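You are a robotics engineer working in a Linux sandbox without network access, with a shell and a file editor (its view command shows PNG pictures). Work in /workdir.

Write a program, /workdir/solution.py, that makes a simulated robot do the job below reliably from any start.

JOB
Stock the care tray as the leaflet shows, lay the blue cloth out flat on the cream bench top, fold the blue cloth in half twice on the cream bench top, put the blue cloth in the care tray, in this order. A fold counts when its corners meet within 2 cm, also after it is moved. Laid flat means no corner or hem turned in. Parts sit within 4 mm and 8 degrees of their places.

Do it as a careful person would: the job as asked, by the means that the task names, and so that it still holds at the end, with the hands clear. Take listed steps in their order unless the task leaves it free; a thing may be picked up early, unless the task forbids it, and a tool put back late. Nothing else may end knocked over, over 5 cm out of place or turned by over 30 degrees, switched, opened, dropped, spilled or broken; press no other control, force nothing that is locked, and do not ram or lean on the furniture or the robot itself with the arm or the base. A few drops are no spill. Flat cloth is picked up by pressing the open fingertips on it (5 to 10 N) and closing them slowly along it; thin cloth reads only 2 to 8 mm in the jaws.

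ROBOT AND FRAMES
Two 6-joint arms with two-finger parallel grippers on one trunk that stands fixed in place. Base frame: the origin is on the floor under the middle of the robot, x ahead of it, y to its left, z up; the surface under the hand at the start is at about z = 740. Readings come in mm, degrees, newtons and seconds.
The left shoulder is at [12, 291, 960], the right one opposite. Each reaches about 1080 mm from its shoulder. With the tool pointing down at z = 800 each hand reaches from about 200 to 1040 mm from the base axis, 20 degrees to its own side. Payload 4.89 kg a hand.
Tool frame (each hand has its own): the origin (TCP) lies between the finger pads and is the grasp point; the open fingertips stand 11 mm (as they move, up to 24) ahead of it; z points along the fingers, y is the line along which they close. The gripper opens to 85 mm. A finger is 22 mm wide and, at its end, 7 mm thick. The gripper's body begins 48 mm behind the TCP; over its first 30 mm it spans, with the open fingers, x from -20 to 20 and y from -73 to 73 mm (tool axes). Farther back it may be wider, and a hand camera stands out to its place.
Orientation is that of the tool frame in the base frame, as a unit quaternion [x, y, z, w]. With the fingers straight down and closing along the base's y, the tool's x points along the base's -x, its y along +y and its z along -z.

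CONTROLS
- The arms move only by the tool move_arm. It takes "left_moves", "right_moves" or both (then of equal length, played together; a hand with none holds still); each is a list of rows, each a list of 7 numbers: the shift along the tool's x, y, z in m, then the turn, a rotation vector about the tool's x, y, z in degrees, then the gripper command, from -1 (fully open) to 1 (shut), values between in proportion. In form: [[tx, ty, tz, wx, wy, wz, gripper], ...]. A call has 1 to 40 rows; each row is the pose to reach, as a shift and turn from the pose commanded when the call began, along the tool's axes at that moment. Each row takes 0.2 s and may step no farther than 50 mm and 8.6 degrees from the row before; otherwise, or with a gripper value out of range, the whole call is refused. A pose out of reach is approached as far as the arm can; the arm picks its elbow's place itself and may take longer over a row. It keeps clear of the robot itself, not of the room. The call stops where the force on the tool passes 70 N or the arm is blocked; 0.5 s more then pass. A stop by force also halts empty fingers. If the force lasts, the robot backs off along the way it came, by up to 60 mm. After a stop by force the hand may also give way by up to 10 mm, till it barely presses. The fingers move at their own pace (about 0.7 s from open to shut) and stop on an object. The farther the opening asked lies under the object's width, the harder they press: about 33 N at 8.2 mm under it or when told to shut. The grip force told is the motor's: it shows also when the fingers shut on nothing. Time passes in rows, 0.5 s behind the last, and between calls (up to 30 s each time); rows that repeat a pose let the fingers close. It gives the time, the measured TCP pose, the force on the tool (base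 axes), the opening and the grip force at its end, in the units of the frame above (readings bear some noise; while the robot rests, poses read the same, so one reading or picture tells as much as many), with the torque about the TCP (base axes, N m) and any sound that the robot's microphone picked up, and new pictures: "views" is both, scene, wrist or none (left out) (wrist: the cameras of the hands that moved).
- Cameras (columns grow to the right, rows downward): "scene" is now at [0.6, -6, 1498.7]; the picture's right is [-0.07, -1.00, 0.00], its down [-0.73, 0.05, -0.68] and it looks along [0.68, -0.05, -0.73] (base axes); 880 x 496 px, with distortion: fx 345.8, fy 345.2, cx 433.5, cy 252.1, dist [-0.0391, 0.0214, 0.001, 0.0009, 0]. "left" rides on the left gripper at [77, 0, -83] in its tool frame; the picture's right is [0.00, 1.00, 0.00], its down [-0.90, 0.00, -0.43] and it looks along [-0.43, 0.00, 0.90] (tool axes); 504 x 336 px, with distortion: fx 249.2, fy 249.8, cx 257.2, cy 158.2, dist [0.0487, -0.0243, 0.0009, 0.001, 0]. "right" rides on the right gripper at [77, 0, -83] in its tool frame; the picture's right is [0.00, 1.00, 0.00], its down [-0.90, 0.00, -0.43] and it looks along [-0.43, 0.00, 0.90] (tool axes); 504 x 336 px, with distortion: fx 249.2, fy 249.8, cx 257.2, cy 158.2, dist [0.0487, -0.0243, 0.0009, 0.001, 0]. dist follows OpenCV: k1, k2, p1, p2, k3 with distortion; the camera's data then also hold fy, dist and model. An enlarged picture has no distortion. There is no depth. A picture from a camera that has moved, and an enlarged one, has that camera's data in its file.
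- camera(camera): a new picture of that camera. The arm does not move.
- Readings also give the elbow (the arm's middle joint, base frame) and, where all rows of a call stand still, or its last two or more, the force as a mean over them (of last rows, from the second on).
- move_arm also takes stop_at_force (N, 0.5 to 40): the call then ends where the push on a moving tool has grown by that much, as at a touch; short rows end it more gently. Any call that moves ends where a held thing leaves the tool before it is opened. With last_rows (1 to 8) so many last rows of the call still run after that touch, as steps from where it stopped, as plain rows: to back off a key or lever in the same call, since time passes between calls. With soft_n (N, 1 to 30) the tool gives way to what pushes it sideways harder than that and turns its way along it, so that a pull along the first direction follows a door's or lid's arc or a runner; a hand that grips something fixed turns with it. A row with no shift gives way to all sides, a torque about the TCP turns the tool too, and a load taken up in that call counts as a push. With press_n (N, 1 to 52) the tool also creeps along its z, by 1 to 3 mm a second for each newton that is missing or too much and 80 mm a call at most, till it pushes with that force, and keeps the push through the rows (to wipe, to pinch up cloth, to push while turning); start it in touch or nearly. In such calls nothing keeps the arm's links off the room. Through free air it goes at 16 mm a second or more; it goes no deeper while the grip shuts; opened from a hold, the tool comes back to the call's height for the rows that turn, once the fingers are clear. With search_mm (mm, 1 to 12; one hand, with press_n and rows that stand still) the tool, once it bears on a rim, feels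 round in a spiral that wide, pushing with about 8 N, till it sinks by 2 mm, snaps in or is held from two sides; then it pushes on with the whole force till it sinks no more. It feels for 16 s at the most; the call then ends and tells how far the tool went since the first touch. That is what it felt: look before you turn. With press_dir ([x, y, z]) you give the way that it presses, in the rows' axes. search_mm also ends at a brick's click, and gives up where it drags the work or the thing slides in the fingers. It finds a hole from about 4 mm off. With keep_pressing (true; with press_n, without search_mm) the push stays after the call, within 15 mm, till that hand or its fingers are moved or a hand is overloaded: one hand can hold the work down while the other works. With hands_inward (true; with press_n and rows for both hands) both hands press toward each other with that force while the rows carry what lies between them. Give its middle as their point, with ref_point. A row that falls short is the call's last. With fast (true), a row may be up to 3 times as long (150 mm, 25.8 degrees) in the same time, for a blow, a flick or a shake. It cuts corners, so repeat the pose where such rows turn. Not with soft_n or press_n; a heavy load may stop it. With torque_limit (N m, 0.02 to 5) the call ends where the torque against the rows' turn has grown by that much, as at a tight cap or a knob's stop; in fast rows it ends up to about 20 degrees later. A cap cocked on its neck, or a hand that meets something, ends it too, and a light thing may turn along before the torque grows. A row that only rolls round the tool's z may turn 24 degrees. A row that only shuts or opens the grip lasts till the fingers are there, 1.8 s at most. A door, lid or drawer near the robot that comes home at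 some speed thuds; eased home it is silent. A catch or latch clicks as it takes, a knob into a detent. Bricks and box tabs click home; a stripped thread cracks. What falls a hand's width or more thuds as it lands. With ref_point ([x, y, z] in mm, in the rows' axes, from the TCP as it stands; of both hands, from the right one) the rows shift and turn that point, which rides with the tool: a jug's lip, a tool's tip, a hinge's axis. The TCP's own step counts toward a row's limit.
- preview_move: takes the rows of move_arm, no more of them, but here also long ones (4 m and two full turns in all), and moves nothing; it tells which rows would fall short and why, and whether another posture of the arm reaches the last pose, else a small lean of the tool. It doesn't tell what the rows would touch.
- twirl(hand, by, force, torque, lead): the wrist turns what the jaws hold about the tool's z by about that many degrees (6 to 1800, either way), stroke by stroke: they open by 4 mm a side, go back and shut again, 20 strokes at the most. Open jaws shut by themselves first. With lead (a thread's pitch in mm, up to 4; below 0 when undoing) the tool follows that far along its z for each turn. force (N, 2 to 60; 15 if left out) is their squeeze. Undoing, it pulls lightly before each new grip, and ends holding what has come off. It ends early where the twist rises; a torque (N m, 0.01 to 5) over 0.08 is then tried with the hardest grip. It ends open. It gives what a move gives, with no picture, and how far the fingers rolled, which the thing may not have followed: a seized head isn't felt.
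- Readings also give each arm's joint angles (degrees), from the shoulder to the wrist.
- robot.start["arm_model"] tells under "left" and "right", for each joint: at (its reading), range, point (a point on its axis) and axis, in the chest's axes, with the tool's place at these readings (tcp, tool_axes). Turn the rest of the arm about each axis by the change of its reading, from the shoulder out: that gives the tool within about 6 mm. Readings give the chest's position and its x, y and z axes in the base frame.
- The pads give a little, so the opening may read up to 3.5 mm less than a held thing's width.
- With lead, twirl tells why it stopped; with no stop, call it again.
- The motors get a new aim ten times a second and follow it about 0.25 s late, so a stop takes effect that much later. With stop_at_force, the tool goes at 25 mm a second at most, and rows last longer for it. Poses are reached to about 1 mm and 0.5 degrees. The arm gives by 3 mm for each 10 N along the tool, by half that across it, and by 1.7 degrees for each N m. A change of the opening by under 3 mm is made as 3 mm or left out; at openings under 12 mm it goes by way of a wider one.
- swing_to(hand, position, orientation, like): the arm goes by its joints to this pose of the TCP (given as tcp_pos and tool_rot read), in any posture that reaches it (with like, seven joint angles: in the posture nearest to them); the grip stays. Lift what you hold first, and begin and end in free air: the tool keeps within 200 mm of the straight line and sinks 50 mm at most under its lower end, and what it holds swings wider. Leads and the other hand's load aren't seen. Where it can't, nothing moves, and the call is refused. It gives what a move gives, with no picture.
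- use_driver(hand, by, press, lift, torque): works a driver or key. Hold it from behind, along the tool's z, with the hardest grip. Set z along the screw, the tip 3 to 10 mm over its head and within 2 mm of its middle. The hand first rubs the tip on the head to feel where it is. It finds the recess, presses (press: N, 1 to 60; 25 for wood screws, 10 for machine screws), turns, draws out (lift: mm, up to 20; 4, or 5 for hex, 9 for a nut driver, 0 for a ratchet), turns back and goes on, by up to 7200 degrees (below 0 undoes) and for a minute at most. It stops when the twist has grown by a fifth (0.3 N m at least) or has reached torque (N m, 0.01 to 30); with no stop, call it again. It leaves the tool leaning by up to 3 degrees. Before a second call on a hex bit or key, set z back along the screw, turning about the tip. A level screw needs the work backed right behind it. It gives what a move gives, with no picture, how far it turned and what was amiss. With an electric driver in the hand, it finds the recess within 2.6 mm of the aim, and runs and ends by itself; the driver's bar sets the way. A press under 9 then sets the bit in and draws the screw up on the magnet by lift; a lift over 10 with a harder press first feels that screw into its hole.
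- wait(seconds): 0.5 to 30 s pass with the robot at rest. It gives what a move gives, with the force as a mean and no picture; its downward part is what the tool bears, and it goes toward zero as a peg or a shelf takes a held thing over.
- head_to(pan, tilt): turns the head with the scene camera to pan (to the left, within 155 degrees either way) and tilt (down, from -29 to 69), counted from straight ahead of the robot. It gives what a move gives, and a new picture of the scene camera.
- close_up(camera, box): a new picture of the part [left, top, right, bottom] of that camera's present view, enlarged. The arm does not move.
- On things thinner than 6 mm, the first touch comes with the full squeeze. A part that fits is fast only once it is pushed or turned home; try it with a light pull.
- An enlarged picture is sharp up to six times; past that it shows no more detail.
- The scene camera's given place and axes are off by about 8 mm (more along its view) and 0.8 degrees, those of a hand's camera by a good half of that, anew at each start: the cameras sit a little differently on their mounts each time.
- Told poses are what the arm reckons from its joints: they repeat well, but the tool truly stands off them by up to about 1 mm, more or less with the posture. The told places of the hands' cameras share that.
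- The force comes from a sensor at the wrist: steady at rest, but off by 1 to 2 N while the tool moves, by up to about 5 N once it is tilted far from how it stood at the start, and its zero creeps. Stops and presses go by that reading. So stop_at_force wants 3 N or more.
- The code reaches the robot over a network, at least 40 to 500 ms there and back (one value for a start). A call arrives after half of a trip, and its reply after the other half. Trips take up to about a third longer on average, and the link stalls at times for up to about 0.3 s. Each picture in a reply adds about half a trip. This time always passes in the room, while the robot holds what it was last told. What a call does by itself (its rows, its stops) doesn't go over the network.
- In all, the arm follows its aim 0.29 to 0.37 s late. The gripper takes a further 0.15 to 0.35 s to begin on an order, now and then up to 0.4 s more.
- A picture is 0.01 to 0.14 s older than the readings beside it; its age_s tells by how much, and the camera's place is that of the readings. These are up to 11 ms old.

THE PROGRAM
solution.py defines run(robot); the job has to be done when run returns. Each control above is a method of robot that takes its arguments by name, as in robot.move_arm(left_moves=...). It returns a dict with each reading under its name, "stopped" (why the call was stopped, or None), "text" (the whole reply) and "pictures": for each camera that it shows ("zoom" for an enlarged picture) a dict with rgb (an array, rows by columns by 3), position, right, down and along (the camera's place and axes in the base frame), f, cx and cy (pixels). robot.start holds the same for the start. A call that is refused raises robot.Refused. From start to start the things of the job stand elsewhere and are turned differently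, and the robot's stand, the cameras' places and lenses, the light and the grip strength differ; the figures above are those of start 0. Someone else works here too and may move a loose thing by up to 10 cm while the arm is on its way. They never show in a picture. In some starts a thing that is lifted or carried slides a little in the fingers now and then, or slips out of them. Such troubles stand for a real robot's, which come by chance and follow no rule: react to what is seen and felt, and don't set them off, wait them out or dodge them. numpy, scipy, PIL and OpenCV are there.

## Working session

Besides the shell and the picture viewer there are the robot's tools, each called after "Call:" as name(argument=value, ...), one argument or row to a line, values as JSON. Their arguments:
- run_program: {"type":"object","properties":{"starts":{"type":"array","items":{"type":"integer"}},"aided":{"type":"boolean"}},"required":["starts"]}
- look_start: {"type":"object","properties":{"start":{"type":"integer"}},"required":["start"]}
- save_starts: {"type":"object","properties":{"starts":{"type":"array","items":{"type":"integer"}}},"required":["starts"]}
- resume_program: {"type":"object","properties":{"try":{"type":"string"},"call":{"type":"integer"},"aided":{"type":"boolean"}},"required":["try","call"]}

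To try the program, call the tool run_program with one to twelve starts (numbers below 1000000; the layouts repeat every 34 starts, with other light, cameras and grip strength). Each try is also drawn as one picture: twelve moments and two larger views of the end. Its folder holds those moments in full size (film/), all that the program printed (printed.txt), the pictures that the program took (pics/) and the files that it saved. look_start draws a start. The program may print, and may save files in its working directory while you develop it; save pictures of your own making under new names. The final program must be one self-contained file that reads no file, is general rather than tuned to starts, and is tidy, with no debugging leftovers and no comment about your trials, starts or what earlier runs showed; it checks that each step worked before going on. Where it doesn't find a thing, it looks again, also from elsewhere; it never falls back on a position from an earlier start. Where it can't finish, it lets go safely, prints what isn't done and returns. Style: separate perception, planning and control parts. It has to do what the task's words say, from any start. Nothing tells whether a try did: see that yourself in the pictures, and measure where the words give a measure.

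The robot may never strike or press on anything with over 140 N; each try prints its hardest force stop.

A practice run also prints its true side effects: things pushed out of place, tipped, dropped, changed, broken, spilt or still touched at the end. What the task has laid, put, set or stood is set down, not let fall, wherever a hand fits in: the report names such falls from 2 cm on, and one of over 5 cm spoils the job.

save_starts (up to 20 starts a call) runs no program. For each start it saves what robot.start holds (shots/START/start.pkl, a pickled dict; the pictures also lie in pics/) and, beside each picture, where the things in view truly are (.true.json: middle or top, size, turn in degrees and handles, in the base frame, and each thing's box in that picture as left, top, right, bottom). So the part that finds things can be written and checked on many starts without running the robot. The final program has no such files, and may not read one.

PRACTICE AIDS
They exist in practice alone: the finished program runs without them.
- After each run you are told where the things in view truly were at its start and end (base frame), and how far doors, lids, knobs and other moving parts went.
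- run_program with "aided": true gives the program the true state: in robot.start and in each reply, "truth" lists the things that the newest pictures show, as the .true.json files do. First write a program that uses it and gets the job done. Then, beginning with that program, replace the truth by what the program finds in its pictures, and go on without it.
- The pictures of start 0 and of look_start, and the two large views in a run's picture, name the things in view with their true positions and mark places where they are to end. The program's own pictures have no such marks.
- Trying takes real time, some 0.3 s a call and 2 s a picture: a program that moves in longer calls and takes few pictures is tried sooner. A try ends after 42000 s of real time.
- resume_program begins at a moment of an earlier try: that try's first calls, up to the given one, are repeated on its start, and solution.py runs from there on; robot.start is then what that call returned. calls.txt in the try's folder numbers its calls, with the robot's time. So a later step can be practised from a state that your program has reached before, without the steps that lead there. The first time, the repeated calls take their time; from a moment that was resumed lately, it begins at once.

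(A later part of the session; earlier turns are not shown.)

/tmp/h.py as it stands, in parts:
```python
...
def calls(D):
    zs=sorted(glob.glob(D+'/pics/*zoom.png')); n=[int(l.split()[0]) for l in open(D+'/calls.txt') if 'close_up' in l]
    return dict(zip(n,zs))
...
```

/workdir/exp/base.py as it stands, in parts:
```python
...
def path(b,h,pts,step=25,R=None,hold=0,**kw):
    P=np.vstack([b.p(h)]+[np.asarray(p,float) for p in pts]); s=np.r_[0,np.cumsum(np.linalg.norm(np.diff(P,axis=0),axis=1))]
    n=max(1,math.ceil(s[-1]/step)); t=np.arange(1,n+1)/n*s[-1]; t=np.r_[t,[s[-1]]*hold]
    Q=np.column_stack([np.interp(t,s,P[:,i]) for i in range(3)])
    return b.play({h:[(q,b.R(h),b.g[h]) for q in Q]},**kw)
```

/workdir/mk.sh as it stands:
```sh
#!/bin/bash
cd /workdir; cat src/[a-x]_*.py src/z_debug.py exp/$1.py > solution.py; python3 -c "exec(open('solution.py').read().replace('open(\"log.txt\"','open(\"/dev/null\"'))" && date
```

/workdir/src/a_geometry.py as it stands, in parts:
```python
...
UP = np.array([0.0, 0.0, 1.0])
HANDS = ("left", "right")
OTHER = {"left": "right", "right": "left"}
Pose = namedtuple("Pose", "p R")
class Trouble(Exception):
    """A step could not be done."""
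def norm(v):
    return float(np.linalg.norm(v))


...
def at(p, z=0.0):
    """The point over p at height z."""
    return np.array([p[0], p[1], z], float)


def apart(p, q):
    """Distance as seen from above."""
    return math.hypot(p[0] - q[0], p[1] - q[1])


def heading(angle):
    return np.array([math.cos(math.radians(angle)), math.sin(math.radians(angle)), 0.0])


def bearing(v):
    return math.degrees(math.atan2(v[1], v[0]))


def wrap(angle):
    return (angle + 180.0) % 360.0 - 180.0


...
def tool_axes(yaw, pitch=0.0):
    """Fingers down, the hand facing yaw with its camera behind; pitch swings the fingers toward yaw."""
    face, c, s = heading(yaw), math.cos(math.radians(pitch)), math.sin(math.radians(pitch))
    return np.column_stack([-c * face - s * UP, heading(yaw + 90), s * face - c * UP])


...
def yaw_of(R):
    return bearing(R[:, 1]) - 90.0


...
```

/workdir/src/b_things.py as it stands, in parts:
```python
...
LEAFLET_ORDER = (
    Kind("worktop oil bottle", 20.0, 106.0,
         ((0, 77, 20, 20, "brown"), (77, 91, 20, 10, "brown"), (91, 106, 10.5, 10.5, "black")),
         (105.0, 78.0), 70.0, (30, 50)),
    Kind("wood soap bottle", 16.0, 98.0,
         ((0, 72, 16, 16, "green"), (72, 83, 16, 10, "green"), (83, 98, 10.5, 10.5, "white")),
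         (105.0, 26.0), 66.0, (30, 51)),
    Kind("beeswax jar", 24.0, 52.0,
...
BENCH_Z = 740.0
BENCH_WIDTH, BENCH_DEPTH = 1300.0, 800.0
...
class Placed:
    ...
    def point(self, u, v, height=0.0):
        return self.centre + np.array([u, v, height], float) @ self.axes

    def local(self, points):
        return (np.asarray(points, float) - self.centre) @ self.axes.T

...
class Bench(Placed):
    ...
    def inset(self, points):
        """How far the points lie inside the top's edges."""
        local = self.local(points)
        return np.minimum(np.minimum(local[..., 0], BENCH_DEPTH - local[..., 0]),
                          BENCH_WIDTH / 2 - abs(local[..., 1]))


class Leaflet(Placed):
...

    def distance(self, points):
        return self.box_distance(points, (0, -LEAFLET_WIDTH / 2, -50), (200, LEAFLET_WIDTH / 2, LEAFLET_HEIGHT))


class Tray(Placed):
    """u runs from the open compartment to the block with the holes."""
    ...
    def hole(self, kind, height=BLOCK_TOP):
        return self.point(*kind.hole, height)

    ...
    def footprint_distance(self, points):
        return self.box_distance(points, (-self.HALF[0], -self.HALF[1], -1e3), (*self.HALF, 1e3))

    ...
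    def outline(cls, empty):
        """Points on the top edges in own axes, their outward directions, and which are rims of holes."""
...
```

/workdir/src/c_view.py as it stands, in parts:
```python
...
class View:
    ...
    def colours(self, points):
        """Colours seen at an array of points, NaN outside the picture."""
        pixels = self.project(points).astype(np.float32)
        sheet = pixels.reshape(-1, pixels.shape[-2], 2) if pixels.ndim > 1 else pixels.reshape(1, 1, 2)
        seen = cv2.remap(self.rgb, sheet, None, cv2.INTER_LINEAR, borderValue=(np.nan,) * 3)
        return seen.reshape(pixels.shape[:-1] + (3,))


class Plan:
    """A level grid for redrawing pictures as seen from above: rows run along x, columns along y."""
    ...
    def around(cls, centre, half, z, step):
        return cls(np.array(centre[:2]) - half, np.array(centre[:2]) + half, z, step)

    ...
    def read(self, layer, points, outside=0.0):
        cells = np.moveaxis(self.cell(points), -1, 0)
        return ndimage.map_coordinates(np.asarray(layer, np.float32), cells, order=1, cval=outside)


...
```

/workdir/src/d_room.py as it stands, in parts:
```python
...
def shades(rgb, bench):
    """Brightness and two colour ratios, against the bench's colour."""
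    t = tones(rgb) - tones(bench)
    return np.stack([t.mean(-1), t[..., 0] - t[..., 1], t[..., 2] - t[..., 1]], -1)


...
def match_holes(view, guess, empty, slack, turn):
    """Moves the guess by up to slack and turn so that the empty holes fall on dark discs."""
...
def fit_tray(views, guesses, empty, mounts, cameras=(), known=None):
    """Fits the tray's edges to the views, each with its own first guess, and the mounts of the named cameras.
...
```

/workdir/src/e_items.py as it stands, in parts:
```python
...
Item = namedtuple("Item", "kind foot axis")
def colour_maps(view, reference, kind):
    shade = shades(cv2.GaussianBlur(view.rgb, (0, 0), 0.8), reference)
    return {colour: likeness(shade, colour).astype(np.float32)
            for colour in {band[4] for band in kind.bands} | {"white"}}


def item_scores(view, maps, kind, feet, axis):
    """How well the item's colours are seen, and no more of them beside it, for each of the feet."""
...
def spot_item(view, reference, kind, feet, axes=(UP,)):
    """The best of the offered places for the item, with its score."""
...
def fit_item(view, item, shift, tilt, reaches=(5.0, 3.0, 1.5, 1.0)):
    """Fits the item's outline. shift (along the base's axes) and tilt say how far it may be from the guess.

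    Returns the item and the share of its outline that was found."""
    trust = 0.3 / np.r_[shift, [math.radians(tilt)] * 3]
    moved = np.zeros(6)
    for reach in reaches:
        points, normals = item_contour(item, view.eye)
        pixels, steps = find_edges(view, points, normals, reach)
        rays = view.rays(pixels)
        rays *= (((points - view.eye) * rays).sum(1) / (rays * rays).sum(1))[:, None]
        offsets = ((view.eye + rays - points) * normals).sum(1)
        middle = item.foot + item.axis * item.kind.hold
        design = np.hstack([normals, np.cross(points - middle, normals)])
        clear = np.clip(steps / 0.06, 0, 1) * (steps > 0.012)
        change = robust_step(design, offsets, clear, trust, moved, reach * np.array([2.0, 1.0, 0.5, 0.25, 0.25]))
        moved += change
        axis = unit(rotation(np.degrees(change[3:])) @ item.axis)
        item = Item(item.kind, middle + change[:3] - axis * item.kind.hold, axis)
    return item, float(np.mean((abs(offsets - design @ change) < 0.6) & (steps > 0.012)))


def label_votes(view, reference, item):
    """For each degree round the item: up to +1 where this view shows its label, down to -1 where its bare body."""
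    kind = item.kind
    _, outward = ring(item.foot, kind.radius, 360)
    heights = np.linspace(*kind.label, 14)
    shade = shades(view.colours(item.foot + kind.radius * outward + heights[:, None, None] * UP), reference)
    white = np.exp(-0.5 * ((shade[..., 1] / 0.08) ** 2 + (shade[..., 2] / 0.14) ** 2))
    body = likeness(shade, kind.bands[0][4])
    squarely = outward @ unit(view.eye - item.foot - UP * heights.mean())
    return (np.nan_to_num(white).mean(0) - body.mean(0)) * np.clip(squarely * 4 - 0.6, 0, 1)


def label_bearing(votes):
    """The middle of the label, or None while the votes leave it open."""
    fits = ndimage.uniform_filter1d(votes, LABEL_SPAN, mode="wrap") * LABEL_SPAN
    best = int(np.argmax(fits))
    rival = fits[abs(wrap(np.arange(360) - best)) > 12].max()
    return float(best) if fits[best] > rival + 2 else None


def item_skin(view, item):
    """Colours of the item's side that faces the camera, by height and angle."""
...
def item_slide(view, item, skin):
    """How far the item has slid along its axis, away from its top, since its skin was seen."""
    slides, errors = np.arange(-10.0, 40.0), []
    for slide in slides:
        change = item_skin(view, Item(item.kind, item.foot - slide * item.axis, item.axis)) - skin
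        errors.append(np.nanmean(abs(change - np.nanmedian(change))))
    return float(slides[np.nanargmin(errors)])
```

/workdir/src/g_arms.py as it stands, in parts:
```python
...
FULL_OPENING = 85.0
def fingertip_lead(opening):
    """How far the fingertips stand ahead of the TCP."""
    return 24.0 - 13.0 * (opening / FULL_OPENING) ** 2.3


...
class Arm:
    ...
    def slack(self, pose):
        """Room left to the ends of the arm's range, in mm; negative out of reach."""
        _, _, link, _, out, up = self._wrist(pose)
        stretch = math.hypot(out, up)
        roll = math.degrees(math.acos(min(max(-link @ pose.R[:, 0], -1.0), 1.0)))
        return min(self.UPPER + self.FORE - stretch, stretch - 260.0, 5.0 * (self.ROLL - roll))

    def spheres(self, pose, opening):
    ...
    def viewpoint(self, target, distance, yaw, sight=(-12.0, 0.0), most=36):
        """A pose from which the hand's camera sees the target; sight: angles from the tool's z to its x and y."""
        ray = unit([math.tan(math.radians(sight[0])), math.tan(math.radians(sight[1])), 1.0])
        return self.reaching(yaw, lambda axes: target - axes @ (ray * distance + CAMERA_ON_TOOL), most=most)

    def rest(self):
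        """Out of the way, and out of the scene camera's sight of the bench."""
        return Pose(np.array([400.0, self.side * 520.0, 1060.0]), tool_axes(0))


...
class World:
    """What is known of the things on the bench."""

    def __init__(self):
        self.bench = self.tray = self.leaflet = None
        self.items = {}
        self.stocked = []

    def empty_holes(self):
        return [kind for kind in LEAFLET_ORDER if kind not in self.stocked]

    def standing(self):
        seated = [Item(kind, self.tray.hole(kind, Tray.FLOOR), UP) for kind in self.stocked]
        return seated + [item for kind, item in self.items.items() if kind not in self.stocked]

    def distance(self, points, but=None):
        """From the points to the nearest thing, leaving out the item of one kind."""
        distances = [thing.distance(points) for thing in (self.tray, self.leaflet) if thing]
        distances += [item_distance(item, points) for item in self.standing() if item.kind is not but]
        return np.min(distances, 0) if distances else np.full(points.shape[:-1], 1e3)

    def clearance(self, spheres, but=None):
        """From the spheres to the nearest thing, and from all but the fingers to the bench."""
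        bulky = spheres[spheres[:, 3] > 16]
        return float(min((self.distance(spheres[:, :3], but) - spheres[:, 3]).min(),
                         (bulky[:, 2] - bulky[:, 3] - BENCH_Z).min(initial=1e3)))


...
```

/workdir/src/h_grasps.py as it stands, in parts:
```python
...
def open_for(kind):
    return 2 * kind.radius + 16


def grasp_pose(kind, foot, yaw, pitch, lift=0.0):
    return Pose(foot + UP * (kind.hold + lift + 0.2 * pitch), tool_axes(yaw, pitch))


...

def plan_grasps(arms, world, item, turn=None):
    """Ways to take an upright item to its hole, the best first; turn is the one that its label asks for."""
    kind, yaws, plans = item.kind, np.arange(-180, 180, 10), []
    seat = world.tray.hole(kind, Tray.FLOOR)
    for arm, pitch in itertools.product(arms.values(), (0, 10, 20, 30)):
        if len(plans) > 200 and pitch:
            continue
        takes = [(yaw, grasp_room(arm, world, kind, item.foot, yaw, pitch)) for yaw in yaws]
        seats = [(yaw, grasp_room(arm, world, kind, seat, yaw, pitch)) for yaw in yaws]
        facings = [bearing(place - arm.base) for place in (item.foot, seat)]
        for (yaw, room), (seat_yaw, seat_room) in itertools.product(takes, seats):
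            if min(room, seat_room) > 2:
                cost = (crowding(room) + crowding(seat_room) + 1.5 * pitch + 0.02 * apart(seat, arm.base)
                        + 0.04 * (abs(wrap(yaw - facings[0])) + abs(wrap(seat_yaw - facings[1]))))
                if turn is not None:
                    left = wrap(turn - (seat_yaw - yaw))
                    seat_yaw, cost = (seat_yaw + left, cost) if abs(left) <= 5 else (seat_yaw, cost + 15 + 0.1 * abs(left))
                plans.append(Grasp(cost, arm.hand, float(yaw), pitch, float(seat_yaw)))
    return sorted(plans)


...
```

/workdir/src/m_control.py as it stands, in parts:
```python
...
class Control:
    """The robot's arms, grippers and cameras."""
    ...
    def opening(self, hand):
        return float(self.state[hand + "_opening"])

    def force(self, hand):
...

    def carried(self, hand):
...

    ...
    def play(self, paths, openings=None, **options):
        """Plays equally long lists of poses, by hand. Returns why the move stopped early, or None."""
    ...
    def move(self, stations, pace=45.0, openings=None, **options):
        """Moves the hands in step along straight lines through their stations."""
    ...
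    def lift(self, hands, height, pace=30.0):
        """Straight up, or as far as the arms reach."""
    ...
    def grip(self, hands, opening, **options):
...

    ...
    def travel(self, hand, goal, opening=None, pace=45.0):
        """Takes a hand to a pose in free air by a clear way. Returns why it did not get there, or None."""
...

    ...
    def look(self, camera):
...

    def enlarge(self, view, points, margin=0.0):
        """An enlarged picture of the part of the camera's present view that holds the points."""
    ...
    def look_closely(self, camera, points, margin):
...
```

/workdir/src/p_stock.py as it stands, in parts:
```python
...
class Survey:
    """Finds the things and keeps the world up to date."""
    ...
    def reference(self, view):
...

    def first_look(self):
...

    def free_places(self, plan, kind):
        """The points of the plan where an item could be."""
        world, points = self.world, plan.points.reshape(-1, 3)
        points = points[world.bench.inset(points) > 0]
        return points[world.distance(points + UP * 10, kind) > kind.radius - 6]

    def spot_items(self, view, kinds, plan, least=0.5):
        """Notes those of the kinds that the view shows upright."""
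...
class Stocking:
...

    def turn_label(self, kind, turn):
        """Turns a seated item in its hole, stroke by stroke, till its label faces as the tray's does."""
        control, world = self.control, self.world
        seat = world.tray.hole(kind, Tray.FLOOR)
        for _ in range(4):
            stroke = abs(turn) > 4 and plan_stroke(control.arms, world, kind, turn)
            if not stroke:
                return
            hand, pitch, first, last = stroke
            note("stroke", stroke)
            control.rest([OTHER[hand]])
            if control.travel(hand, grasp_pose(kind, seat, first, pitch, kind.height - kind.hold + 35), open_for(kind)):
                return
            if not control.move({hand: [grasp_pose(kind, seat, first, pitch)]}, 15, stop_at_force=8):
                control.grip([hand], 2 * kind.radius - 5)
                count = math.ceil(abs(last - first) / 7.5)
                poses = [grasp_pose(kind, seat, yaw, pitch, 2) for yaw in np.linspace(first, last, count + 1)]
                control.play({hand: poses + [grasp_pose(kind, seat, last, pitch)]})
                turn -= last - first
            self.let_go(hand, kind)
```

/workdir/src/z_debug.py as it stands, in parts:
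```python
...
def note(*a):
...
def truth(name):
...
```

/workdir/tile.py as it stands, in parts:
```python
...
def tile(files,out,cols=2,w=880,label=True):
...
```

```bash
cd /workdir; python3 - <<'E'
s=open('src/b_things.py').read()
s=s.replace("(105.0, 78.0), 70.0","(105.0, 78.0), 65.0").replace("(105.0, 26.0), 66.0","(105.0, 26.0), 58.0")
s=s.replace('''    def distance(self, points):
        (u, v), wall''','''    def support(self, points):
        """Height over the bench of what lies under the points."""
        block = self.local(points)[..., 0] > self.BLOCK_FROM
        return np.where(self.footprint_distance(points) < 0, np.where(block, self.BLOCK_TOP, self.FLOOR), 0.0)

    def distance(self, points):
        (u, v), wall''')
open('src/b_things.py','w').write(s)

s=open('src/e_items.py').read()
s=s.replace('''    """Fits the item's outline. shift (along the base's axes) and tilt say how far it may be from the guess.
''','''    """Fits the item's outline. shift and tilt, by the base's axes, say how far it may be from the guess.
''').replace("np.r_[shift, [math.radians(tilt)] * 3]","np.r_[shift, np.radians(tilt) * np.ones(3)]")
s=s.replace('''def label_votes(''','''def middle_of(item):
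    return item.foot + item.axis * item.kind.height / 2


def upright(item):
    return item.axis[2] > 0.7


def locate_item(view, reference, kind, places, axes=(UP,), guess=None):
    """The item as it rests on one of the places, or near the guess, and the share of its outline that is seen."""
    best, maps = (None, 0.0), colour_maps(view, reference, kind)
    for start in (guess, spot_item(view, reference, kind, places, axes)[1]):
        if start:
            item, share = fit_item(view, start, (6, 6, 0.2), 0.1 if upright(start) else (0.3, 0.3, 10))
            if share > best[1] and item_scores(view, maps, kind, item.foot[None], item.axis)[0] > 0.2:
                best = (item, share)
    return best


def label_votes(''')
open('src/e_items.py','w').write(s)

open('src/f_cloth.py','w').write('''

def blueness(view, reference, points):
    """About 1 where the view shows the cloth's colour at the points, about 0 elsewhere, NaN out of sight."""
    shade = shades(view.colours(points), reference)
    return np.minimum((shade[..., 2] - shade[..., 1]) / 0.76, shade[..., 2] / 0.3)


def largest_part(mask):
    labels, count = ndimage.label(mask)
    return labels == 1 + np.argmax(np.bincount(labels.ravel())[1:]) if count else mask


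def spot_cloth(view, reference, bench):
    """Points of the bench top that the cloth covers in a view from afar."""
    corners = [bench.point(u, v) for u in (-20, BENCH_DEPTH) for v in (-BENCH_WIDTH / 2, BENCH_WIDTH / 2)]
    plan = Plan(np.min(corners, 0), np.max(corners, 0), BENCH_Z + 10, 5.0)
    blue = (np.nan_to_num(blueness(view, reference, plan.points)) > 0.55) & (bench.inset(plan.points) > 0)
    points = plan.points[largest_part(ndimage.binary_opening(blue))]
    return points if len(points) > 150 else None
''')

s=open('src/g_arms.py').read()
s=s.replace("self.bench = self.tray = self.leaflet = None","self.bench = self.tray = self.leaflet = self.heap = None")
s=s.replace('''    """What is known of the things on the bench."""''','''    """What is known of the things on the bench. heap: spheres round the cloth while it is to be left alone."""''')
s=s.replace('''        return np.min(distances, 0) if distances''','''        if self.heap is not None:
            distances.append(np.linalg.norm(points[..., None, :] - self.heap, axis=-1).min(-1) - 35)
        return np.min(distances, 0) if distances''')
s=s.replace('''    def clearance(self''','''    def resting_places(self, plan, kind, in_tray=False):
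        """The places of the plan where an item could be."""
        points = plan.points.reshape(-1, 3)
        points = points[self.bench.inset(points) > 0]
        heights = self.tray.support(points)
        points = (points + heights[:, None] * UP)[(heights == 0) | in_tray]
        return points[self.distance(points + UP * kind.radius, kind) > kind.radius - 6]

    def roomy_places(self, near, kind):
        """Places on the bench with room all round, the nearest first."""
        points = self.resting_places(Plan.around(near, 500, BENCH_Z, 50.0), kind)
        points = points[(self.distance(points + UP * 20, kind) > 85) & (self.bench.inset(points) > 70)]
        return sorted(points, key=lambda point: apart(point, near))

    def clearance(self''')
open('src/g_arms.py','w').write(s)

s=open('src/h_grasps.py').read()
s=s.replace('''def plan_grasps(arms, world, item, turn=None):
    """Ways to take an upright item to its hole, the best first; turn is the one that its label asks for."""
    kind, yaws, plans = item.kind, np.arange(-180, 180, 10), []
    seat = world.tray.hole(kind, Tray.FLOOR)
''','''def plan_grasps(arms, world, item, seat, turn=None):
    """Ways to take an upright item to a seat, the best first; turn is the one that its label asks for."""
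    kind, yaws, plans = item.kind, np.arange(-180, 180, 10), []
''')
s+='''

def plan_relay(arms, world, item):
    """A grasp and a place on the bench from where the item can be taken to its hole, or None."""
    seat = world.tray.hole(item.kind, Tray.FLOOR)
    for place in world.roomy_places((item.foot + seat) / 2, item.kind)[:12]:
        first = plan_grasps(arms, world, item, place)
        if first and plan_grasps(arms, world, Item(item.kind, place, UP), seat):
            return first[0], place
    return None


def lying_grasp(item, yaw, pitch):
    """The pose that takes a lying item by its middle with the fingertips just clear of what it lies on."""
    kind, axes = item.kind, tool_axes(yaw, pitch)
    lead = fingertip_lead(2 * kind.radius)
    pad = item.foot + item.axis * 0.6 * kind.height
    height = max(kind.radius - 8 + lead * -axes[2, 2], lead * -axes[2, 2] + 11 * abs(axes[2, 0]) + 2)
    height += item.foot[2] - kind.radius
    return Pose(pad + axes[:, 2] * (height - pad[2]) / axes[2, 2], axes)


def plan_righting(arms, world, item):
    """How to take a lying item and put it down: upright if that can be, else lying so that it can be righted.

    Returns the hand, the pose to take it in and the pose to put it down in, or None."""
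    kind, along = item.kind, bearing(item.axis)

    def fits(arm, pose):
        poses = [pose, Pose(pose.p + UP * 70, pose.R)]
        return all(arm.slack(each) > 8 and world.clearance(arm.spheres(each, open_for(kind)), kind) > 0 for each in poses)

    places = world.roomy_places(item.foot, kind)[:25]
    for yaw, pitch in ((along, -52), (along, -42), (along, 0), (along + 180, 0), (along, 25), (along, -25),
                       (along + 180, 25), (along + 180, -25)):
        take = lying_grasp(item, yaw, pitch)
        foot, axis = take.R.T @ (item.foot - take.p), take.R.T @ item.axis
        for arm in sorted(arms.values(), key=lambda arm: apart(arm.base, item.foot)):
            for place in places if fits(arm, take) else ():
                outward = bearing(place - arm.base)
                if pitch < -40:
                    options = [(tool_axes(outward + aside, 90 + pitch), place) for aside in (0, -45, 45)]
                else:
                    place = place + UP * kind.radius + heading(outward) * kind.height / 2
                    options = [(tool_axes(yaw + outward + 180 + aside - along, pitch), place) for aside in (-50, 50)]
                for axes, place in options:
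                    put = Pose(place - axes @ foot, axes)
                    if fits(arm, put):
                        return arm.hand, take, put
    return None
'''
s=s.replace("        foot, axis = take.R.T @ (item.foot - take.p), take.R.T @ item.axis\n","        foot = take.R.T @ (item.foot - take.p)\n")
open('src/h_grasps.py','w').write(s)

s=open('src/p_stock.py').read()
a=s.index('    def free_places(self')
s=s[:a]+'''    def spot_items(self, view, kinds, plan):
        """Notes those of the kinds that the view shows upright on the bench."""
        for kind in kinds:
            score, item = spot_item(view, self.reference(view), kind, self.world.resting_places(plan, kind))
            if score > 0.5:
                self.world.items[kind] = item

    def find_items(self):
        """Looks over the bench round the tray from the head."""
        control, world = self.control, self.world
        whole = control.look("scene")
        cloth = spot_cloth(whole, self.reference(whole), world.bench)
        world.heap = None if cloth is None else cloth[::15] + UP * 5
        middle = world.bench.local(world.tray.centre)[1]
        corners = [world.bench.point(u, middle + v, z) for u in (0, 560) for v in (-560, 260) for z in (0, 110)]
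        view = control.enlarge(whole, corners)
        self.spot_items(view, world.empty_holes(), Plan(np.min(corners, 0), np.max(corners, 0), BENCH_Z, 3.5))

    def overlook(self, target, distance=380, hands=HANDS):
        """Brings a hand's camera over the target. Returns that hand, or None."""
        control = self.control
        for hand in sorted(hands, key=lambda hand: apart(control.arms[hand].base, target)):
            arm = control.arms[hand]
            for sight in ((-25, 0), (-5, 0)):
                pose = arm.viewpoint(target, distance, bearing(target - arm.base), sight)
                if pose:
                    control.rest([OTHER[hand]])
                    if not control.travel(hand, pose, FULL_OPENING):
                        return hand
        return None

    def search(self, kind, last_seen):
        """Looks for an item, upright or lying: first where it was last, then all over the bench."""
        control, world = self.control, self.world
        across = world.bench.local(world.tray.centre)[1]
        targets = [world.bench.point(u, across + v) for v in (-330, -60, -520, 200) for u in (150, 370)]
        for target in ([] if last_seen is None else [at(last_seen, BENCH_Z)]) + targets:
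            hand = world.bench.inset(target) > -100 and self.overlook(target)
            if not hand:
                continue
            whole, found = control.look(hand), []
            places = world.resting_places(Plan.around(target, 210, BENCH_Z, 3.5), kind, True)
            for axes in ((UP,), [heading(yaw) for yaw in range(0, 360, 15)]):
                score, guess = spot_item(whole, self.reference(whole), kind, places, axes)
                note("search", kind.name, score, guess and (guess.foot, guess.axis))
                if score > 0.25:
                    found.append(self.measure(hand, guess, 12, whole)[1:])
            item, share = max(found, key=lambda each: each[1], default=(None, 0))
            if item:
                world.items[kind] = item
                return item
        return None

    def measure(self, hand, known, search, whole=None):
        """Measures an item within search of its known place. Returns the view, the item or None, and the share seen."""
        control, kind = self.control, known.kind
        view = control.enlarge(whole or control.look(hand), [known.foot, known.foot + known.axis * kind.height],
                               search + kind.radius)
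        places = self.world.resting_places(Plan.around(middle_of(known), search, BENCH_Z, 1.5), kind, True)
        axes = [UP] if upright(known) else [heading(bearing(known.axis) + turn) for turn in range(-12, 13, 4)]
        item, share = locate_item(view, self.reference(view), kind, places, axes, known)
        t = truth(kind.name)
        note("measure", kind.name, share, item and (item.foot, item.axis), t and item and middle_of(item) - t["centre"])
        if item and upright(item):
            item = Item(kind, at(item.foot, BENCH_Z + self.world.tray.support(item.foot)), UP)
        return view, item if share > 0.52 else None, share

    def check_tray(self, hand):
        """Measures the tray again from a hand near it, also if it has been moved. False if it is not seen."""
        control, world = self.control, self.world
        whole, empty = control.look(hand), world.empty_holes()
        for guess in (world.tray, None):
            guess = guess or match_holes(whole, world.tray, empty, 120, 20)[1]
            view = control.enlarge(whole, [guess.point(u, v, 30) for u in (40, 155) for v in (-112, 112)], 10)
            tray, _, share = fit_tray([view], [guess], empty, control.mounts)
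            t = truth("care tray")
            note("tray", share, tray.point(105, 0) - world.tray.point(105, 0), tray.yaw, t and (tray.centre - t["centre"], t["yaw"]))
            if share > 0.15:
                world.tray = tray
                return True
        return False


class Handling:
    """Takes, carries and puts down the items."""

    def __init__(self, control, survey):
        self.control, self.survey, self.world = control, survey, control.world
        self.skin, self.last_seen = None, {}

    def take(self, hand, item, pose_for):
        """Grips an item, measured once more from over it; pose_for gives the hand's pose for the item."""
        control, kind = self.control, item.kind
        pose = pose_for(item)
        rise = max(kind.height * item.axis[2] + item.foot[2] - pose.p[2], 0) + 45
        if control.travel(hand, Pose(pose.p + UP * rise, pose.R), open_for(kind)):
            return False
        del self.world.items[kind]
        self.last_seen[kind] = item.foot
        _, seen, _ = self.survey.measure(hand, item, 20)
        if not seen or apart(seen.foot, item.foot) > 12:
            return False
        pose = pose_for(seen)
        control.move({hand: [Pose(pose.p + UP * (rise - 15), pose.R)]})
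        if not control.move({hand: [pose]}, 15, stop_at_force=8):
            control.move({hand: [pose]})
            if self.close_on(hand, seen):
                self.skin = item_skin(self.look_at_load(hand), control.carried(hand))
                return True
        self.let_go(hand, kind)
        return False

    def close_on(self, hand, item):
        control = self.control
        control.grip([hand], 2 * item.kind.radius - 9)
        note("grip", control.opening(hand), control.state[hand + "_grip_force"])
        pose = control.pose(hand)
        control.loads[hand] = Item(item.kind, pose.R.T @ (item.foot - pose.p) * (1, 0, 1), pose.R.T @ item.axis)
        return self.gripping(hand)

    def gripping(self, hand):
        control = self.control
        return (abs(control.opening(hand) - 2 * control.loads[hand].kind.radius + 1) < 3.5
                and control.state[hand + "_grip_force"] > 8)

    def look_at_load(self, hand):
        item = self.control.carried(hand)
        ends = [item.foot - item.axis * 35, item.foot + item.axis * item.kind.height]
        return self.control.look_closely(hand, ends, item.kind.radius + 8)

    def check_load(self, hand):
        """Looks how far the held item has slid in the fingers. None if it is gone."""
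        control, load = self.control, self.control.loads[hand]
        self.last_seen[load.kind] = control.carried(hand).foot
        if not self.gripping(hand):
            note("LOST", control.opening(hand))
            return None
        slide = item_slide(self.look_at_load(hand), control.carried(hand), self.skin)
        t, known = truth(load.kind.name), control.carried(hand)
        if abs(slide) > 2: note(" held", slide, "true", t and (control.pose(hand).R.T @ (t["centre"] - middle_of(known)), t["tilt"], t["yaw"]))
        if abs(slide) > 2:
            control.loads[hand] = Item(load.kind, load.foot - slide * load.axis, load.axis)
        return slide

    def carry(self, hand, goal):
        """Lifts the held item and takes it to the pose that goal gives. False if it is no longer held well."""
        control = self.control
        stopped = control.lift([hand], max(20.0, BENCH_Z + Tray.RIM + 14 - control.carried(hand).foot[2]), 15)
        slide = self.check_load(hand)
        if stopped or slide is None or slide > 12:
            return False
        stopped = control.travel(hand, goal(), pace=28)
        slide = self.check_load(hand)
        if stopped and slide is not None:
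            stopped = control.travel(hand, goal(), pace=28)
        return slide is not None and not stopped

    def holding_over(self, hand, foot, axes):
        """The hand's pose that has the held item's foot at that place."""
        return Pose(foot - axes @ self.control.loads[hand].foot, axes)

    def put_down(self, hand):
        """Lowers what the hand holds till it rests, and lets go."""
        control = self.control
        item, now = control.carried(hand), control.pose(hand)
        self.last_seen[item.kind] = item.foot
        if self.gripping(hand):
            drop = item.foot[2] - BENCH_Z - (0 if upright(item) else item.kind.radius)
            control.move({hand: [Pose(now.p - UP * (drop + 4), now.R)]}, 6, stop_at_force=4)
        self.let_go(hand, item.kind)

    def let_go(self, hand, kind):
        self.control.grip([hand], open_for(kind))
        self.control.loads[hand] = None
        self.control.lift([hand], kind.height - kind.hold + 50)

    def take_upright(self, item, grasp):
        return self.take(grasp.hand, item, lambda seen: grasp_pose(seen.kind, seen.foot, grasp.yaw, grasp.pitch))

    def relay(self, item):
        """Moves an item that no hand can take to its hole from where it stands."""
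        plan = plan_relay(self.control.arms, self.world, item)
        note("relay", plan)
        if plan:
            grasp, place = plan
            self.control.rest([OTHER[grasp.hand]])
            if self.take_upright(item, grasp):
                axes = tool_axes(grasp.seat_yaw, grasp.pitch)
                self.carry(grasp.hand, lambda: self.holding_over(grasp.hand, place + UP * 30, axes))
                self.put_down(grasp.hand)

    def right(self, item):
        """Stands a lying item up, or at least lays it where it can be stood up."""
        plan = plan_righting(self.control.arms, self.world, item)
        note("righting", plan and (plan[0], plan[1].p, plan[1].R[:, 2], plan[2].p, plan[2].R[:, 2]))
        if plan is None:
            del self.world.items[item.kind]
            return
        hand, take, put = plan
        pitch = math.degrees(math.asin(-take.R[2, 0]))
        self.control.rest([OTHER[hand]])
        if self.take(hand, item, lambda seen: lying_grasp(
                seen, yaw_of(take.R) + wrap(bearing(seen.axis) - bearing(item.axis)), pitch)):
            self.carry(hand, lambda: Pose(put.p + UP * 40, put.R))
            self.put_down(hand)


class Stocking(Handling):
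    """Puts the items into their holes in the leaflet's order."""

    def run(self):
        self.survey.find_items()
        for kind in LEAFLET_ORDER:
            if not any(self.attempt(kind) for _ in range(9)):
                raise Trouble(f"the {kind.name} is not in its hole")

    def attempt(self, kind):
        control, world = self.control, self.world
        item = world.items.get(kind) or self.survey.search(kind, self.last_seen.get(kind))
        if not item:
            raise Trouble(f"the {kind.name} was not found")
        if not upright(item):
            self.right(item)
            return False
        seat = world.tray.hole(kind, Tray.FLOOR)
        plans = plan_grasps(control.arms, world, item, seat)
        if not plans:
            self.relay(item)
            return False
        hand = plans[0].hand
        control.rest([OTHER[hand]])
        label = self.inspect(hand, kind)
        if kind not in world.items:
            return False
        turn = None if label is None else wrap(world.tray.yaw - 90 - label)
        plans = plan_grasps({hand: control.arms[hand]}, world, world.items[kind], seat, turn)
        if not plans or not self.take_upright(world.items[kind], plans[0]) or not self.seat(kind, plans[0]):
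            return False
        if turn is not None:
            self.turn_label(kind, wrap(turn - (plans[0].seat_yaw - plans[0].yaw)))
        if not self.is_seated(hand, kind):
            world.stocked.remove(kind)
        return kind in world.stocked

    def inspect(self, hand, kind):
        """Looks at an item and its neighbours from near by. Returns the bearing of its label, if it has one."""
        control, world = self.control, self.world
        arm, votes, label, seen = control.arms[hand], np.zeros(360), None, None
        self.last_seen[kind] = foot = world.items[kind].foot
        for turn, sight in ((0, (-28, 0)), (0, (-5, 36)), (0, (-5, -36)), (70, (-5, 36)), (-70, (-5, -36))):
            pose = arm.viewpoint(foot + UP * 35, 290, bearing(foot - arm.base) + turn, sight)
            if pose is None or control.travel(hand, pose, FULL_OPENING):
                continue
            whole = control.look(hand)
            self.survey.spot_items(whole, world.empty_holes(), Plan.around(foot, 160, BENCH_Z, 2.5))
            view, item, _ = self.survey.measure(hand, world.items[kind], 20, whole)
            if item:
                if apart(item.foot, foot) > 25:
                    votes[:] = 0
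                seen, foot = item, item.foot
                if kind.label:
                    votes += label_votes(view, self.survey.reference(view), item)
                    label = label_bearing(votes)
            if (item and (label is not None or not kind.label)) or (not seen and sight[1]):
                break
        world.items[kind] = seen
        if not seen:
            del world.items[kind]
        note("label", label)
        return label

    def seat(self, kind, grasp):
        control, world, hand = self.control, self.world, grasp.hand
        axes = tool_axes(grasp.seat_yaw, grasp.pitch)

        def over(height):
            return self.holding_over(hand, world.tray.hole(kind, height), axes)

        if self.carry(hand, lambda: over(Tray.RIM + 14)):
            for attempt in range(3):
                self.survey.check_tray(hand)
                if apart(control.pose(hand).p, over(0).p) > 10 and control.travel(hand, over(Tray.RIM + 14), pace=28):
                    break
                for _ in range(2):
                    control.move({hand: [over(Tray.BLOCK_TOP + 4)]}, 15)
                control.move({hand: [over(Tray.FLOOR - 3)]}, 4, stop_at_force=5)
                note("down", control.pose(hand).p - over(Tray.FLOOR).p, control.force(hand))
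                if attempt and control.pose(hand).p[2] > over(Tray.FLOOR + 8).p[2]:
                    control.play({hand: [control.pose(hand)] * 3}, press_n=8, search_mm=5,
                                 press_dir=(axes.T @ -UP).tolist())
                    note("spiral", control.pose(hand).p - over(Tray.FLOOR).p, control.force(hand))
                if control.pose(hand).p[2] < over(Tray.FLOOR + 8).p[2]:
                    world.stocked.append(kind)
                    self.let_go(hand, kind)
                    return True
                control.lift([hand], 20)
                if self.check_load(hand) is None:
                    break
            if self.gripping(hand):
                place = world.roomy_places(control.pose(hand).p, kind)[0]
                control.travel(hand, self.holding_over(hand, place + UP * 30, axes), pace=28)
        self.put_down(hand)
        return False

    def is_seated(self, hand, kind):
        seated = Item(kind, self.world.tray.hole(kind, Tray.FLOOR), UP)
        view = self.control.look_closely(hand, [seated.foot, seated.foot + UP * kind.height], kind.radius + 15)
        item, share = fit_item(view, seated, (1.5, 1.5, 3), 1.5)
        note("seated", share, item.foot - seated.foot, item.axis)
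        return True

'''+s[s.index('    def turn_label(self'):]
open('src/p_stock.py','w').write(s)
E
cat > exp/r1.py <<'E'
def run(robot):
    world = World(); control = Control(robot, world); survey = Survey(control)
    try:
        survey.first_look()
        t = truth("care tray")
        note("tray", world.tray.centre, wrap(world.tray.yaw), t and (t["centre"], t["yaw"]), "bench", world.bench.centre, world.bench.yaw, "leaf", world.leaflet and (world.leaflet.centre, world.leaflet.yaw))
        pickle.dump((control.mounts, survey.references), open("cal.pkl", "wb"))
        Stocking(control, survey).run()
        control.rest(); control.look_closely("scene", world.tray.centre, 200)
        note("STOCKED")
    except Exception:
        note(traceback.format_exc())
E
cat > lg.sh <<'E'
#!/bin/bash
# usage: lg.sh RUN PATTERN [NLINES]  : filtered logs
cd /workdir; for d in runs/$1; do echo "== ${d#runs/}"; grep -E "$2" $d/log.txt | grep -v "^ *File\|STOP stopped in row .* the force on the tool ch" | sed -E 's/\.0*([], )])/\1/g; s/(worktop|wood|beeswax|touch-up) //; s/^ +//' | cut -c1-${W:-130} | tail -${3:-100}; done
E
chmod +x lg.sh; ./mk.sh r1
```

```text
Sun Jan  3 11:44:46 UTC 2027
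```

Call:
run_program(
  starts=[0,3,6,1],
  aided=true,
)

```text
start 0: the program ran to its end; ended at 219 s after 193 calls; force stops 0; side effects: none; picture: runs/015_start0/film.png
truly, at the start (base frame, mm): care tray middle [657.0, -250.0, 760.0], turned -94.0 degrees; worktop oil bottle middle [721.0, -503.0, 793.0], turned 64.0 degrees; wood soap bottle middle [525.0, -538.0, 789.0], turned -122.0 degrees; beeswax jar middle [616.0, -499.0, 766.0], turned 174.0 degrees; touch-up stick middle [866.0, -277.0, 775.0], turned 145.0 degrees; touch-up pen middle [886.0, -156.0, 776.0], turned -83.0 degrees; blue cloth middle [673.0, 76.0, 758.0], its own corners [[610.0, 171.0, 741.0], [649.0, 75.0, 741.0], [789.0, 17.0, 741.0], [631.0, 72.0, 782.0]], 20% lying open; cream bench top top [880.0, -100.0, 740.0], turned -90.0 degrees; care tray top [661.0, -204.0, 746.0], turned -94.0 degrees
truly, at the end (base frame, mm): care tray middle [657.0, -250.0, 760.0], turned -94.0 degrees; worktop oil bottle middle [728.0, -360.0, 799.0], turned -96.0 degrees; wood soap bottle middle [675.0, -357.0, 795.0], turned -93.0 degrees; beeswax jar middle [618.0, -353.0, 772.0], turned -93.0 degrees; touch-up stick middle [564.0, -323.0, 781.0], turned 115.0 degrees; touch-up pen middle [561.0, -374.0, 782.0], turned -62.0 degrees; blue cloth middle [673.0, 76.0, 758.0], its own corners [[610.0, 171.0, 741.0], [649.0, 75.0, 741.0], [789.0, 17.0, 741.0], [631.0, 72.0, 782.0]], 20% lying open; cream bench top top [880.0, -100.0, 740.0], turned -90.0 degrees; care tray top [661.0, -204.0, 746.0], turned -94.0 degrees

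start 3: the program ran to its end; ended at 189 s after 207 calls; force stops 0; side effects: none; picture: runs/015_start3/film.png
truly, at the start (base frame, mm): care tray middle [660.0, 20.0, 760.0], turned -84.0 degrees; worktop oil bottle middle [848.0, -160.0, 793.0], turned 93.0 degrees; wood soap bottle middle [830.0, -77.0, 789.0], turned -95.0 degrees; beeswax jar middle [670.0, -195.0, 766.0], turned 24.0 degrees; touch-up stick middle [783.0, -199.0, 775.0], turned -11.0 degrees; touch-up pen middle [814.0, 35.0, 776.0], turned -77.0 degrees; blue cloth middle [683.0, 417.0, 759.0], its own corners [[677.0, 545.0, 744.0], [655.0, 428.0, 741.0], [767.0, 329.0, 741.0], [648.0, 416.0, 785.0]], 19% lying open; cream bench top top [880.0, 200.0, 740.0], turned -90.0 degrees; care tray top [655.0, 66.0, 746.0], turned -84.0 degrees
truly, at the end (base frame, mm): care tray middle [660.0, 20.0, 760.0], turned -84.0 degrees; worktop oil bottle middle [747.0, -75.0, 799.0], turned -84.0 degrees; wood soap bottle middle [696.0, -82.0, 795.0], turned -85.0 degrees; beeswax jar middle [639.0, -87.0, 772.0], turned -86.0 degrees; touch-up stick middle [580.0, -67.0, 781.0], turned -44.0 degrees; touch-up pen middle [814.0, 35.0, 776.0], turned -77.0 degrees; blue cloth middle [683.0, 417.0, 759.0], its own corners [[677.0, 545.0, 744.0], [655.0, 428.0, 741.0], [767.0, 329.0, 741.0], [648.0, 416.0, 785.0]], 19% lying open; cream bench top top [880.0, 200.0, 740.0], turned -90.0 degrees; care tray top [655.0, 66.0, 746.0], turned -84.0 degrees; care kit leaflet middle [1001.0, -25.0, 873.0], turned -87.0 degrees

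start 6: the program ran to its end; ended at 237 s after 190 calls; force stops 0; side effects: none; picture: runs/015_start6/film.png
truly, at the start (base frame, mm): care tray middle [684.0, -160.0, 760.0], turned -91.0 degrees; worktop oil bottle middle [868.0, -189.0, 793.0], turned -43.0 degrees; wood soap bottle middle [795.0, -368.0, 789.0], turned -171.0 degrees; beeswax jar middle [632.0, -370.0, 766.0], turned -156.0 degrees; touch-up stick middle [781.0, -466.0, 775.0], turned -48.0 degrees; touch-up pen middle [936.0, -128.0, 776.0], turned -121.0 degrees; blue cloth middle [698.0, 180.0, 756.0], its own corners [[686.0, 300.0, 743.0], [708.0, 211.0, 741.0], [780.0, 75.0, 741.0], [709.0, 238.0, 779.0]], 24% lying open; cream bench top top [930.0, 0.0, 740.0], turned -90.0 degrees; care tray top [684.0, -114.0, 746.0], turned -91.0 degrees
truly, at the end (base frame, mm): care tray middle [684.0, -160.0, 760.0], turned -91.0 degrees; worktop oil bottle middle [760.0, -266.0, 799.0], turned -91.0 degrees; wood soap bottle middle [708.0, -265.0, 795.0], turned -90.0 degrees; beeswax jar middle [651.0, -264.0, 772.0], turned -89.0 degrees; touch-up stick middle [596.0, -239.0, 781.0], turned -68.0 degrees; touch-up pen middle [596.0, -289.0, 782.0], turned -92.0 degrees; blue cloth middle [698.0, 180.0, 756.0], its own corners [[686.0, 300.0, 743.0], [708.0, 211.0, 741.0], [780.0, 75.0, 741.0], [709.0, 238.0, 779.0]], 24% lying open; cream bench top top [930.0, 0.0, 740.0], turned -90.0 degrees; care tray top [684.0, -114.0, 746.0], turned -91.0 degrees

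start 1: the program ran to its end; ended at 189 s after 183 calls; force stops 0; side effects: none; picture: runs/015_start1/film.png
truly, at the start (base frame, mm): care tray middle [660.0, -220.0, 760.0], turned -90.0 degrees; worktop oil bottle middle [703.0, -525.0, 793.0], turned -90.0 degrees; wood soap bottle middle [539.0, -427.0, 789.0], turned -2.0 degrees; beeswax jar middle [886.0, -215.0, 766.0], turned -69.0 degrees; touch-up stick middle [895.0, -307.0, 775.0], turned -139.0 degrees; touch-up pen middle [897.0, -132.0, 776.0], turned -73.0 degrees; blue cloth middle [661.0, 143.0, 757.0], its own corners [[657.0, 269.0, 741.0], [666.0, 164.0, 740.0], [752.0, 32.0, 741.0], [601.0, 159.0, 741.0]], 26% lying open; cream bench top top [880.0, -50.0, 740.0], turned -90.0 degrees; care tray top [660.0, -174.0, 746.0], turned -90.0 degrees
truly, at the end (base frame, mm): care tray middle [660.0, -220.0, 760.0], turned -90.0 degrees; worktop oil bottle middle [739.0, -325.0, 799.0], turned -90.0 degrees; wood soap bottle middle [686.0, -325.0, 795.0], turned -96.0 degrees; beeswax jar middle [888.0, -216.0, 766.0], turned -68.0 degrees; touch-up stick middle [895.0, -307.0, 775.0], turned -139.0 degrees; touch-up pen middle [897.0, -132.0, 776.0], turned -73.0 degrees; blue cloth middle [661.0, 143.0, 757.0], its own corners [[657.0, 269.0, 741.0], [666.0, 164.0, 740.0], [752.0, 32.0, 741.0], [601.0, 159.0, 741.0]], 26% lying open; cream bench top top [880.0, -50.0, 740.0], turned -90.0 degrees; care tray top [660.0, -174.0, 746.0], turned -90.0 degrees; care kit leaflet middle [1058.0, -144.0, 873.0], turned -95.0 degrees
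```

```bash
cd /workdir; ./lg.sh '015*' 'seated|held|LOST|spiral|Trouble|Error|STOCKED|NOWAY|SHORT' 14; ./lg.sh 015_start3 . 14; ./lg.sh 015_start1 . 30
```

```text
== 015_start0
98 #79 seated 0.71 [-4,-0.7,0.3] [0,0,1]
132 #109 seated 0.86 [4.9,-0.9,2.5] [-0.1,0,1]
160 #136 seated 0.74 [8,-0.9,-0.1] [-0.2,0,1]
188 #163 seated 0.76 [5.7,-3,1.9] [-0.1,0,1]
216 #190 seated 0.87 [0.1,0.3,1.8] [-0,-0,1]
219 #193 STOCKED
== 015_start1
83 #79 seated 0.85 [4.9,-1.4,-1.4] [-0,0,1]
110 #106 seated 0.86 [3.8,-2.8,2.1] [-0.1,0,1]
raise Trouble(f"the {kind.name} is not in its hole")
<run_path>.Trouble: the jar is not in its hole
== 015_start3
87 #79 seated 0.84 [2.9,4.1,-1] [-0,-0,1]
113 #109 seated 0.87 [6.8,1.9,4.8] [-0.1,-0,1]
138 #136 seated 0.63 [6.6,-3.6,0.6] [-0.2,0.1,1]
159 #162  held 9 true ([1.6,0.1,8.1] 0 -44)
166 #171 seated 0.62 [6.9,-0.7,0.5] [-0.1,0,1]
raise Trouble(f"the {kind.name} is not in its hole")
<run_path>.Trouble: the pen is not in its hole
== 015_start6
105 #79 seated 0.86 [3.8,-1.4,-0.1] [-0,0,1]
139 #106 seated 0.84 [4,0.4,2] [-0,-0,1]
169 #133 seated 0.68 [5.9,-1.6,-0.7] [-0.1,0,1]
200 #160 seated 0.78 [5.5,-2,0.1] [-0.1,0,1]
232 #187 seated 0.85 [-1,-0.7,0.9] [0,0,1]
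236 #190 STOCKED
== 015_start3
187 #203 righting None
188 #205 search pen 0.49 ([1217.2,-219.4,740] [0,0,1])
188 #206 measure pen 0.64 ([1220.3,-217.9,740] [-0,0,1]) [406.3,-252.9,-0]
188 #206 search pen 0.53 ([1244.7,-247.1,747] [0.5,0.9,0])
188 #207 measure pen 0.61 ([1242.1,-245.7,747] [0.5,0.9,-0]) [446,-249.4,-29]
188 #207 relay None
188 #207 relay None
188 #207 relay None
188 #207 relay None
188 #207 Traceback (most recent call last):
Stocking(control, survey).run()
~~~~~~~~~~~~~~~~~~~~~~~~~~~~~^^
raise Trouble(f"the {kind.name} is not in its hole")
<run_path>.Trouble: the pen is not in its hole
== 015_start1
159 #150 righting None
161 #152 search jar 0.17 ([856.1,-209.2,740] [0,0,1])
161 #152 search jar 0.72 ([830.1,-216.2,764] [1,0,0])
161 #153 measure jar 0.61 ([832.1,-206.9,764] [1,-0.2,0]) [-28.4,5.2,-2]
161 #153 righting None
162 #155 search jar 0.17 ([856.1,-209.2,740] [0,0,1])
162 #155 search jar 0.70 ([830.1,-216.2,764] [1,0,0])
162 #156 measure jar 0.63 ([828.4,-220,764] [1,0,0]) [-31.6,-2.1,-2]
162 #156 righting None
164 #158 search jar 0.17 ([852.6,-209.2,740] [0,0,1])
164 #158 search jar 0.71 ([830.1,-216.2,764] [1,0,0])
164 #159 measure jar 0.53 ([830.3,-204.6,764] [1,-0.2,0]) [-30.3,7,-2]
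164 #159 righting None
166 #161 search jar 0.17 ([852.6,-209.2,740] [0,0,1])
166 #161 search jar 0.70 ([830.1,-212.7,764] [1,0,0])
166 #162 measure jar 0.56 ([831.1,-200,764] [1,-0.3,0]) [-30,9.4,-2]
166 #162 righting (right [856.2,-207.7,774.6] [0.4,-0.1,-0.9] [889.7,-379.7,774.6] [-0.3,0.3,-0.9])
168 #165 measure jar 0.68 ([835.3,-192,764] [0.9,-0.4,-0]) [-26.9,14.6,-2]
174 #169 grip 39.6 0.10
178 #173 search jar 0.17 ([855.6,-210.5,740] [0,0,1])
178 #173 search jar 0.67 ([830.5,-200.3,764] [1,-0.3,0])
178 #174 measure jar 0.61 ([830.1,-198.4,764] [1,-0.3,-0]) [-33.1,9.9,-2]
178 #174 righting (right [855.2,-206.2,774.6] [0.4,-0.1,-0.9] [840,-428.7,774.6] [-0.3,0.3,-0.9])
181 #177 measure jar 0.61 ([826.8,-200,763.9] [1,-0.2,0]) [-36,9.8,-2.1]
187 #181 grip 39.2 0.00
189 #183 Traceback (most recent call last):
Stocking(control, survey).run()
~~~~~~~~~~~~~~~~~~~~~~~~~~~~~^^
raise Trouble(f"the {kind.name} is not in its hole")
<run_path>.Trouble: the jar is not in its hole
```

```bash
cd /workdir; ./lg.sh 015_start3 . 200 | sed -n '/#171/,$p' | head -16; ./lg.sh 015_start1 . 200 | sed -n '/#106/,$p' | head -20; cat > cp.py <<'E'
#!/usr/bin/env python3
# usage: cp.py RUNDIR COLS WIDTH call call ...  -> v/a.png with the pictures of these calls
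import sys,glob,os
sys.path.insert(0,'/workdir'); from tile import tile
def pics(D):
    fs=sorted(f for f in glob.glob(D+'/pics/*.png') if not os.path.basename(f).startswith('000_'))
    ns=[int(l.split()[0]) for l in open(D+'/calls.txt') if l.split()[-1] in('close_up','camera','head_to')]
    return dict(zip(ns[len(ns)-len(fs):],fs))
if __name__=='__main__':
    out=[]
    for a in sys.argv[4:]:
        D='/workdir/runs/'+sys.argv[1]
        if ':' in a: s,a=a.split(':'); D=D.split('_start')[0]+'_start'+s
        m=pics(D); out.append(m[max(k for k in m if k<=int(a))])
    tile(out,'/workdir/v/a.png',int(sys.argv[2]),int(sys.argv[3]))
E
chmod +x cp.py
```

```text
166 #171 seated 0.62 [6.9,-0.7,0.5] [-0.1,0,1]
168 #173 search pen 0.43 ([720.7,-435.1,740] [0,0,1])
168 #174 measure pen 0.53 ([722.5,-437.8,740] [0,0,1]) [-91.5,-472.8,0]
168 #174 search pen 0.49 ([643.9,-157.5,747] [1,0.3,0])
168 #175 measure pen 0.66 ([640.1,-149.1,747] [1,0.1,0]) [-138.1,-179.9,-29]
168 #175 righting None
170 #177 search pen 0.43 ([671.7,-169.1,740] [0,0,1])
170 #178 measure pen 0.54 ([672.1,-166.4,740] [0,-0,1]) [-141.9,-201.4,0]
170 #178 search pen 0.49 ([699.9,-436.3,747] [1,-0.3,0])
170 #179 measure pen 0.44 ([700.2,-437.8,747] [1,-0.2,0]) [-78.4,-479.4,-29]
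173 #182 measure pen 0 None None
174 #185 measure pen 0 None None
174 #185 label None
177 #187 search pen 0.46 ([833.1,-309.9,740] [0,0,1])
177 #188 measure pen 0.47 ([843,-314.2,740] [-0,-0,1]) [29,-349.3,0]
177 #188 search pen 0.56 ([904.1,-281.9,747] [-1,0,0])
110 #106 seated 0.86 [3.8,-2.8,2.1] [-0.1,0,1]
113 #108 search jar 0.07 ([555.1,-398.5,740] [0,0,1])
113 #108 search jar 0.13 ([809.1,-699.5,764] [1,0,0])
115 #110 search jar 0.07 ([1034.1,-693.4,740] [0,0,1])
115 #110 search jar 0.14 ([933.6,-366,764] [0.5,0.9,0])
118 #112 search jar 0.17 ([836.3,-219.5,740] [0,0,1])
118 #112 search jar 0.46 ([810.3,-212.5,764] [1,0,0])
118 #113 measure jar 0.48 ([808,-211,764] [1,-0,0]) [-52,3.4,-2]
121 #115 search jar 0.16 ([853.3,-220.4,740] [0,0,1])
121 #115 search jar 0.64 ([835.2,-199.7,764] [1,-0.3,0])
121 #116 measure jar 0.52 ([836.3,-201.7,764] [1,-0.2,-0]) [-24.1,8.8,-2]
125 #118 search jar 0.07 ([820.3,-609.5,740] [0,0,1])
125 #118 search jar 0.12 ([467.8,-639,764] [0.5,0.9,0])
127 #120 search jar 0.06 ([1047.3,-683.9,740] [0,0,1])
127 #120 search jar 0.10 ([983.7,-659.7,764] [1,-0.3,0])
131 #122 search jar 0.16 ([837.4,-218.5,740] [0,0,1])
131 #122 search jar 0.55 ([812.3,-194.3,764] [1,-0.3,0])
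131 #123 measure jar 0.69 ([818.2,-203.4,764] [1,-0.1,0]) [-42,7.9,-2]
131 #123 righting (right [844.2,-207.2,774.6] [0.4,-0.1,-0.9] [877,-383.1,774.6] [-0.3,0.3,-0.9])
134 #126 measure jar 0.58 ([821.5,-206.4,764] [1,-0.2,-0]) [-38.8,4.4,-2]
```

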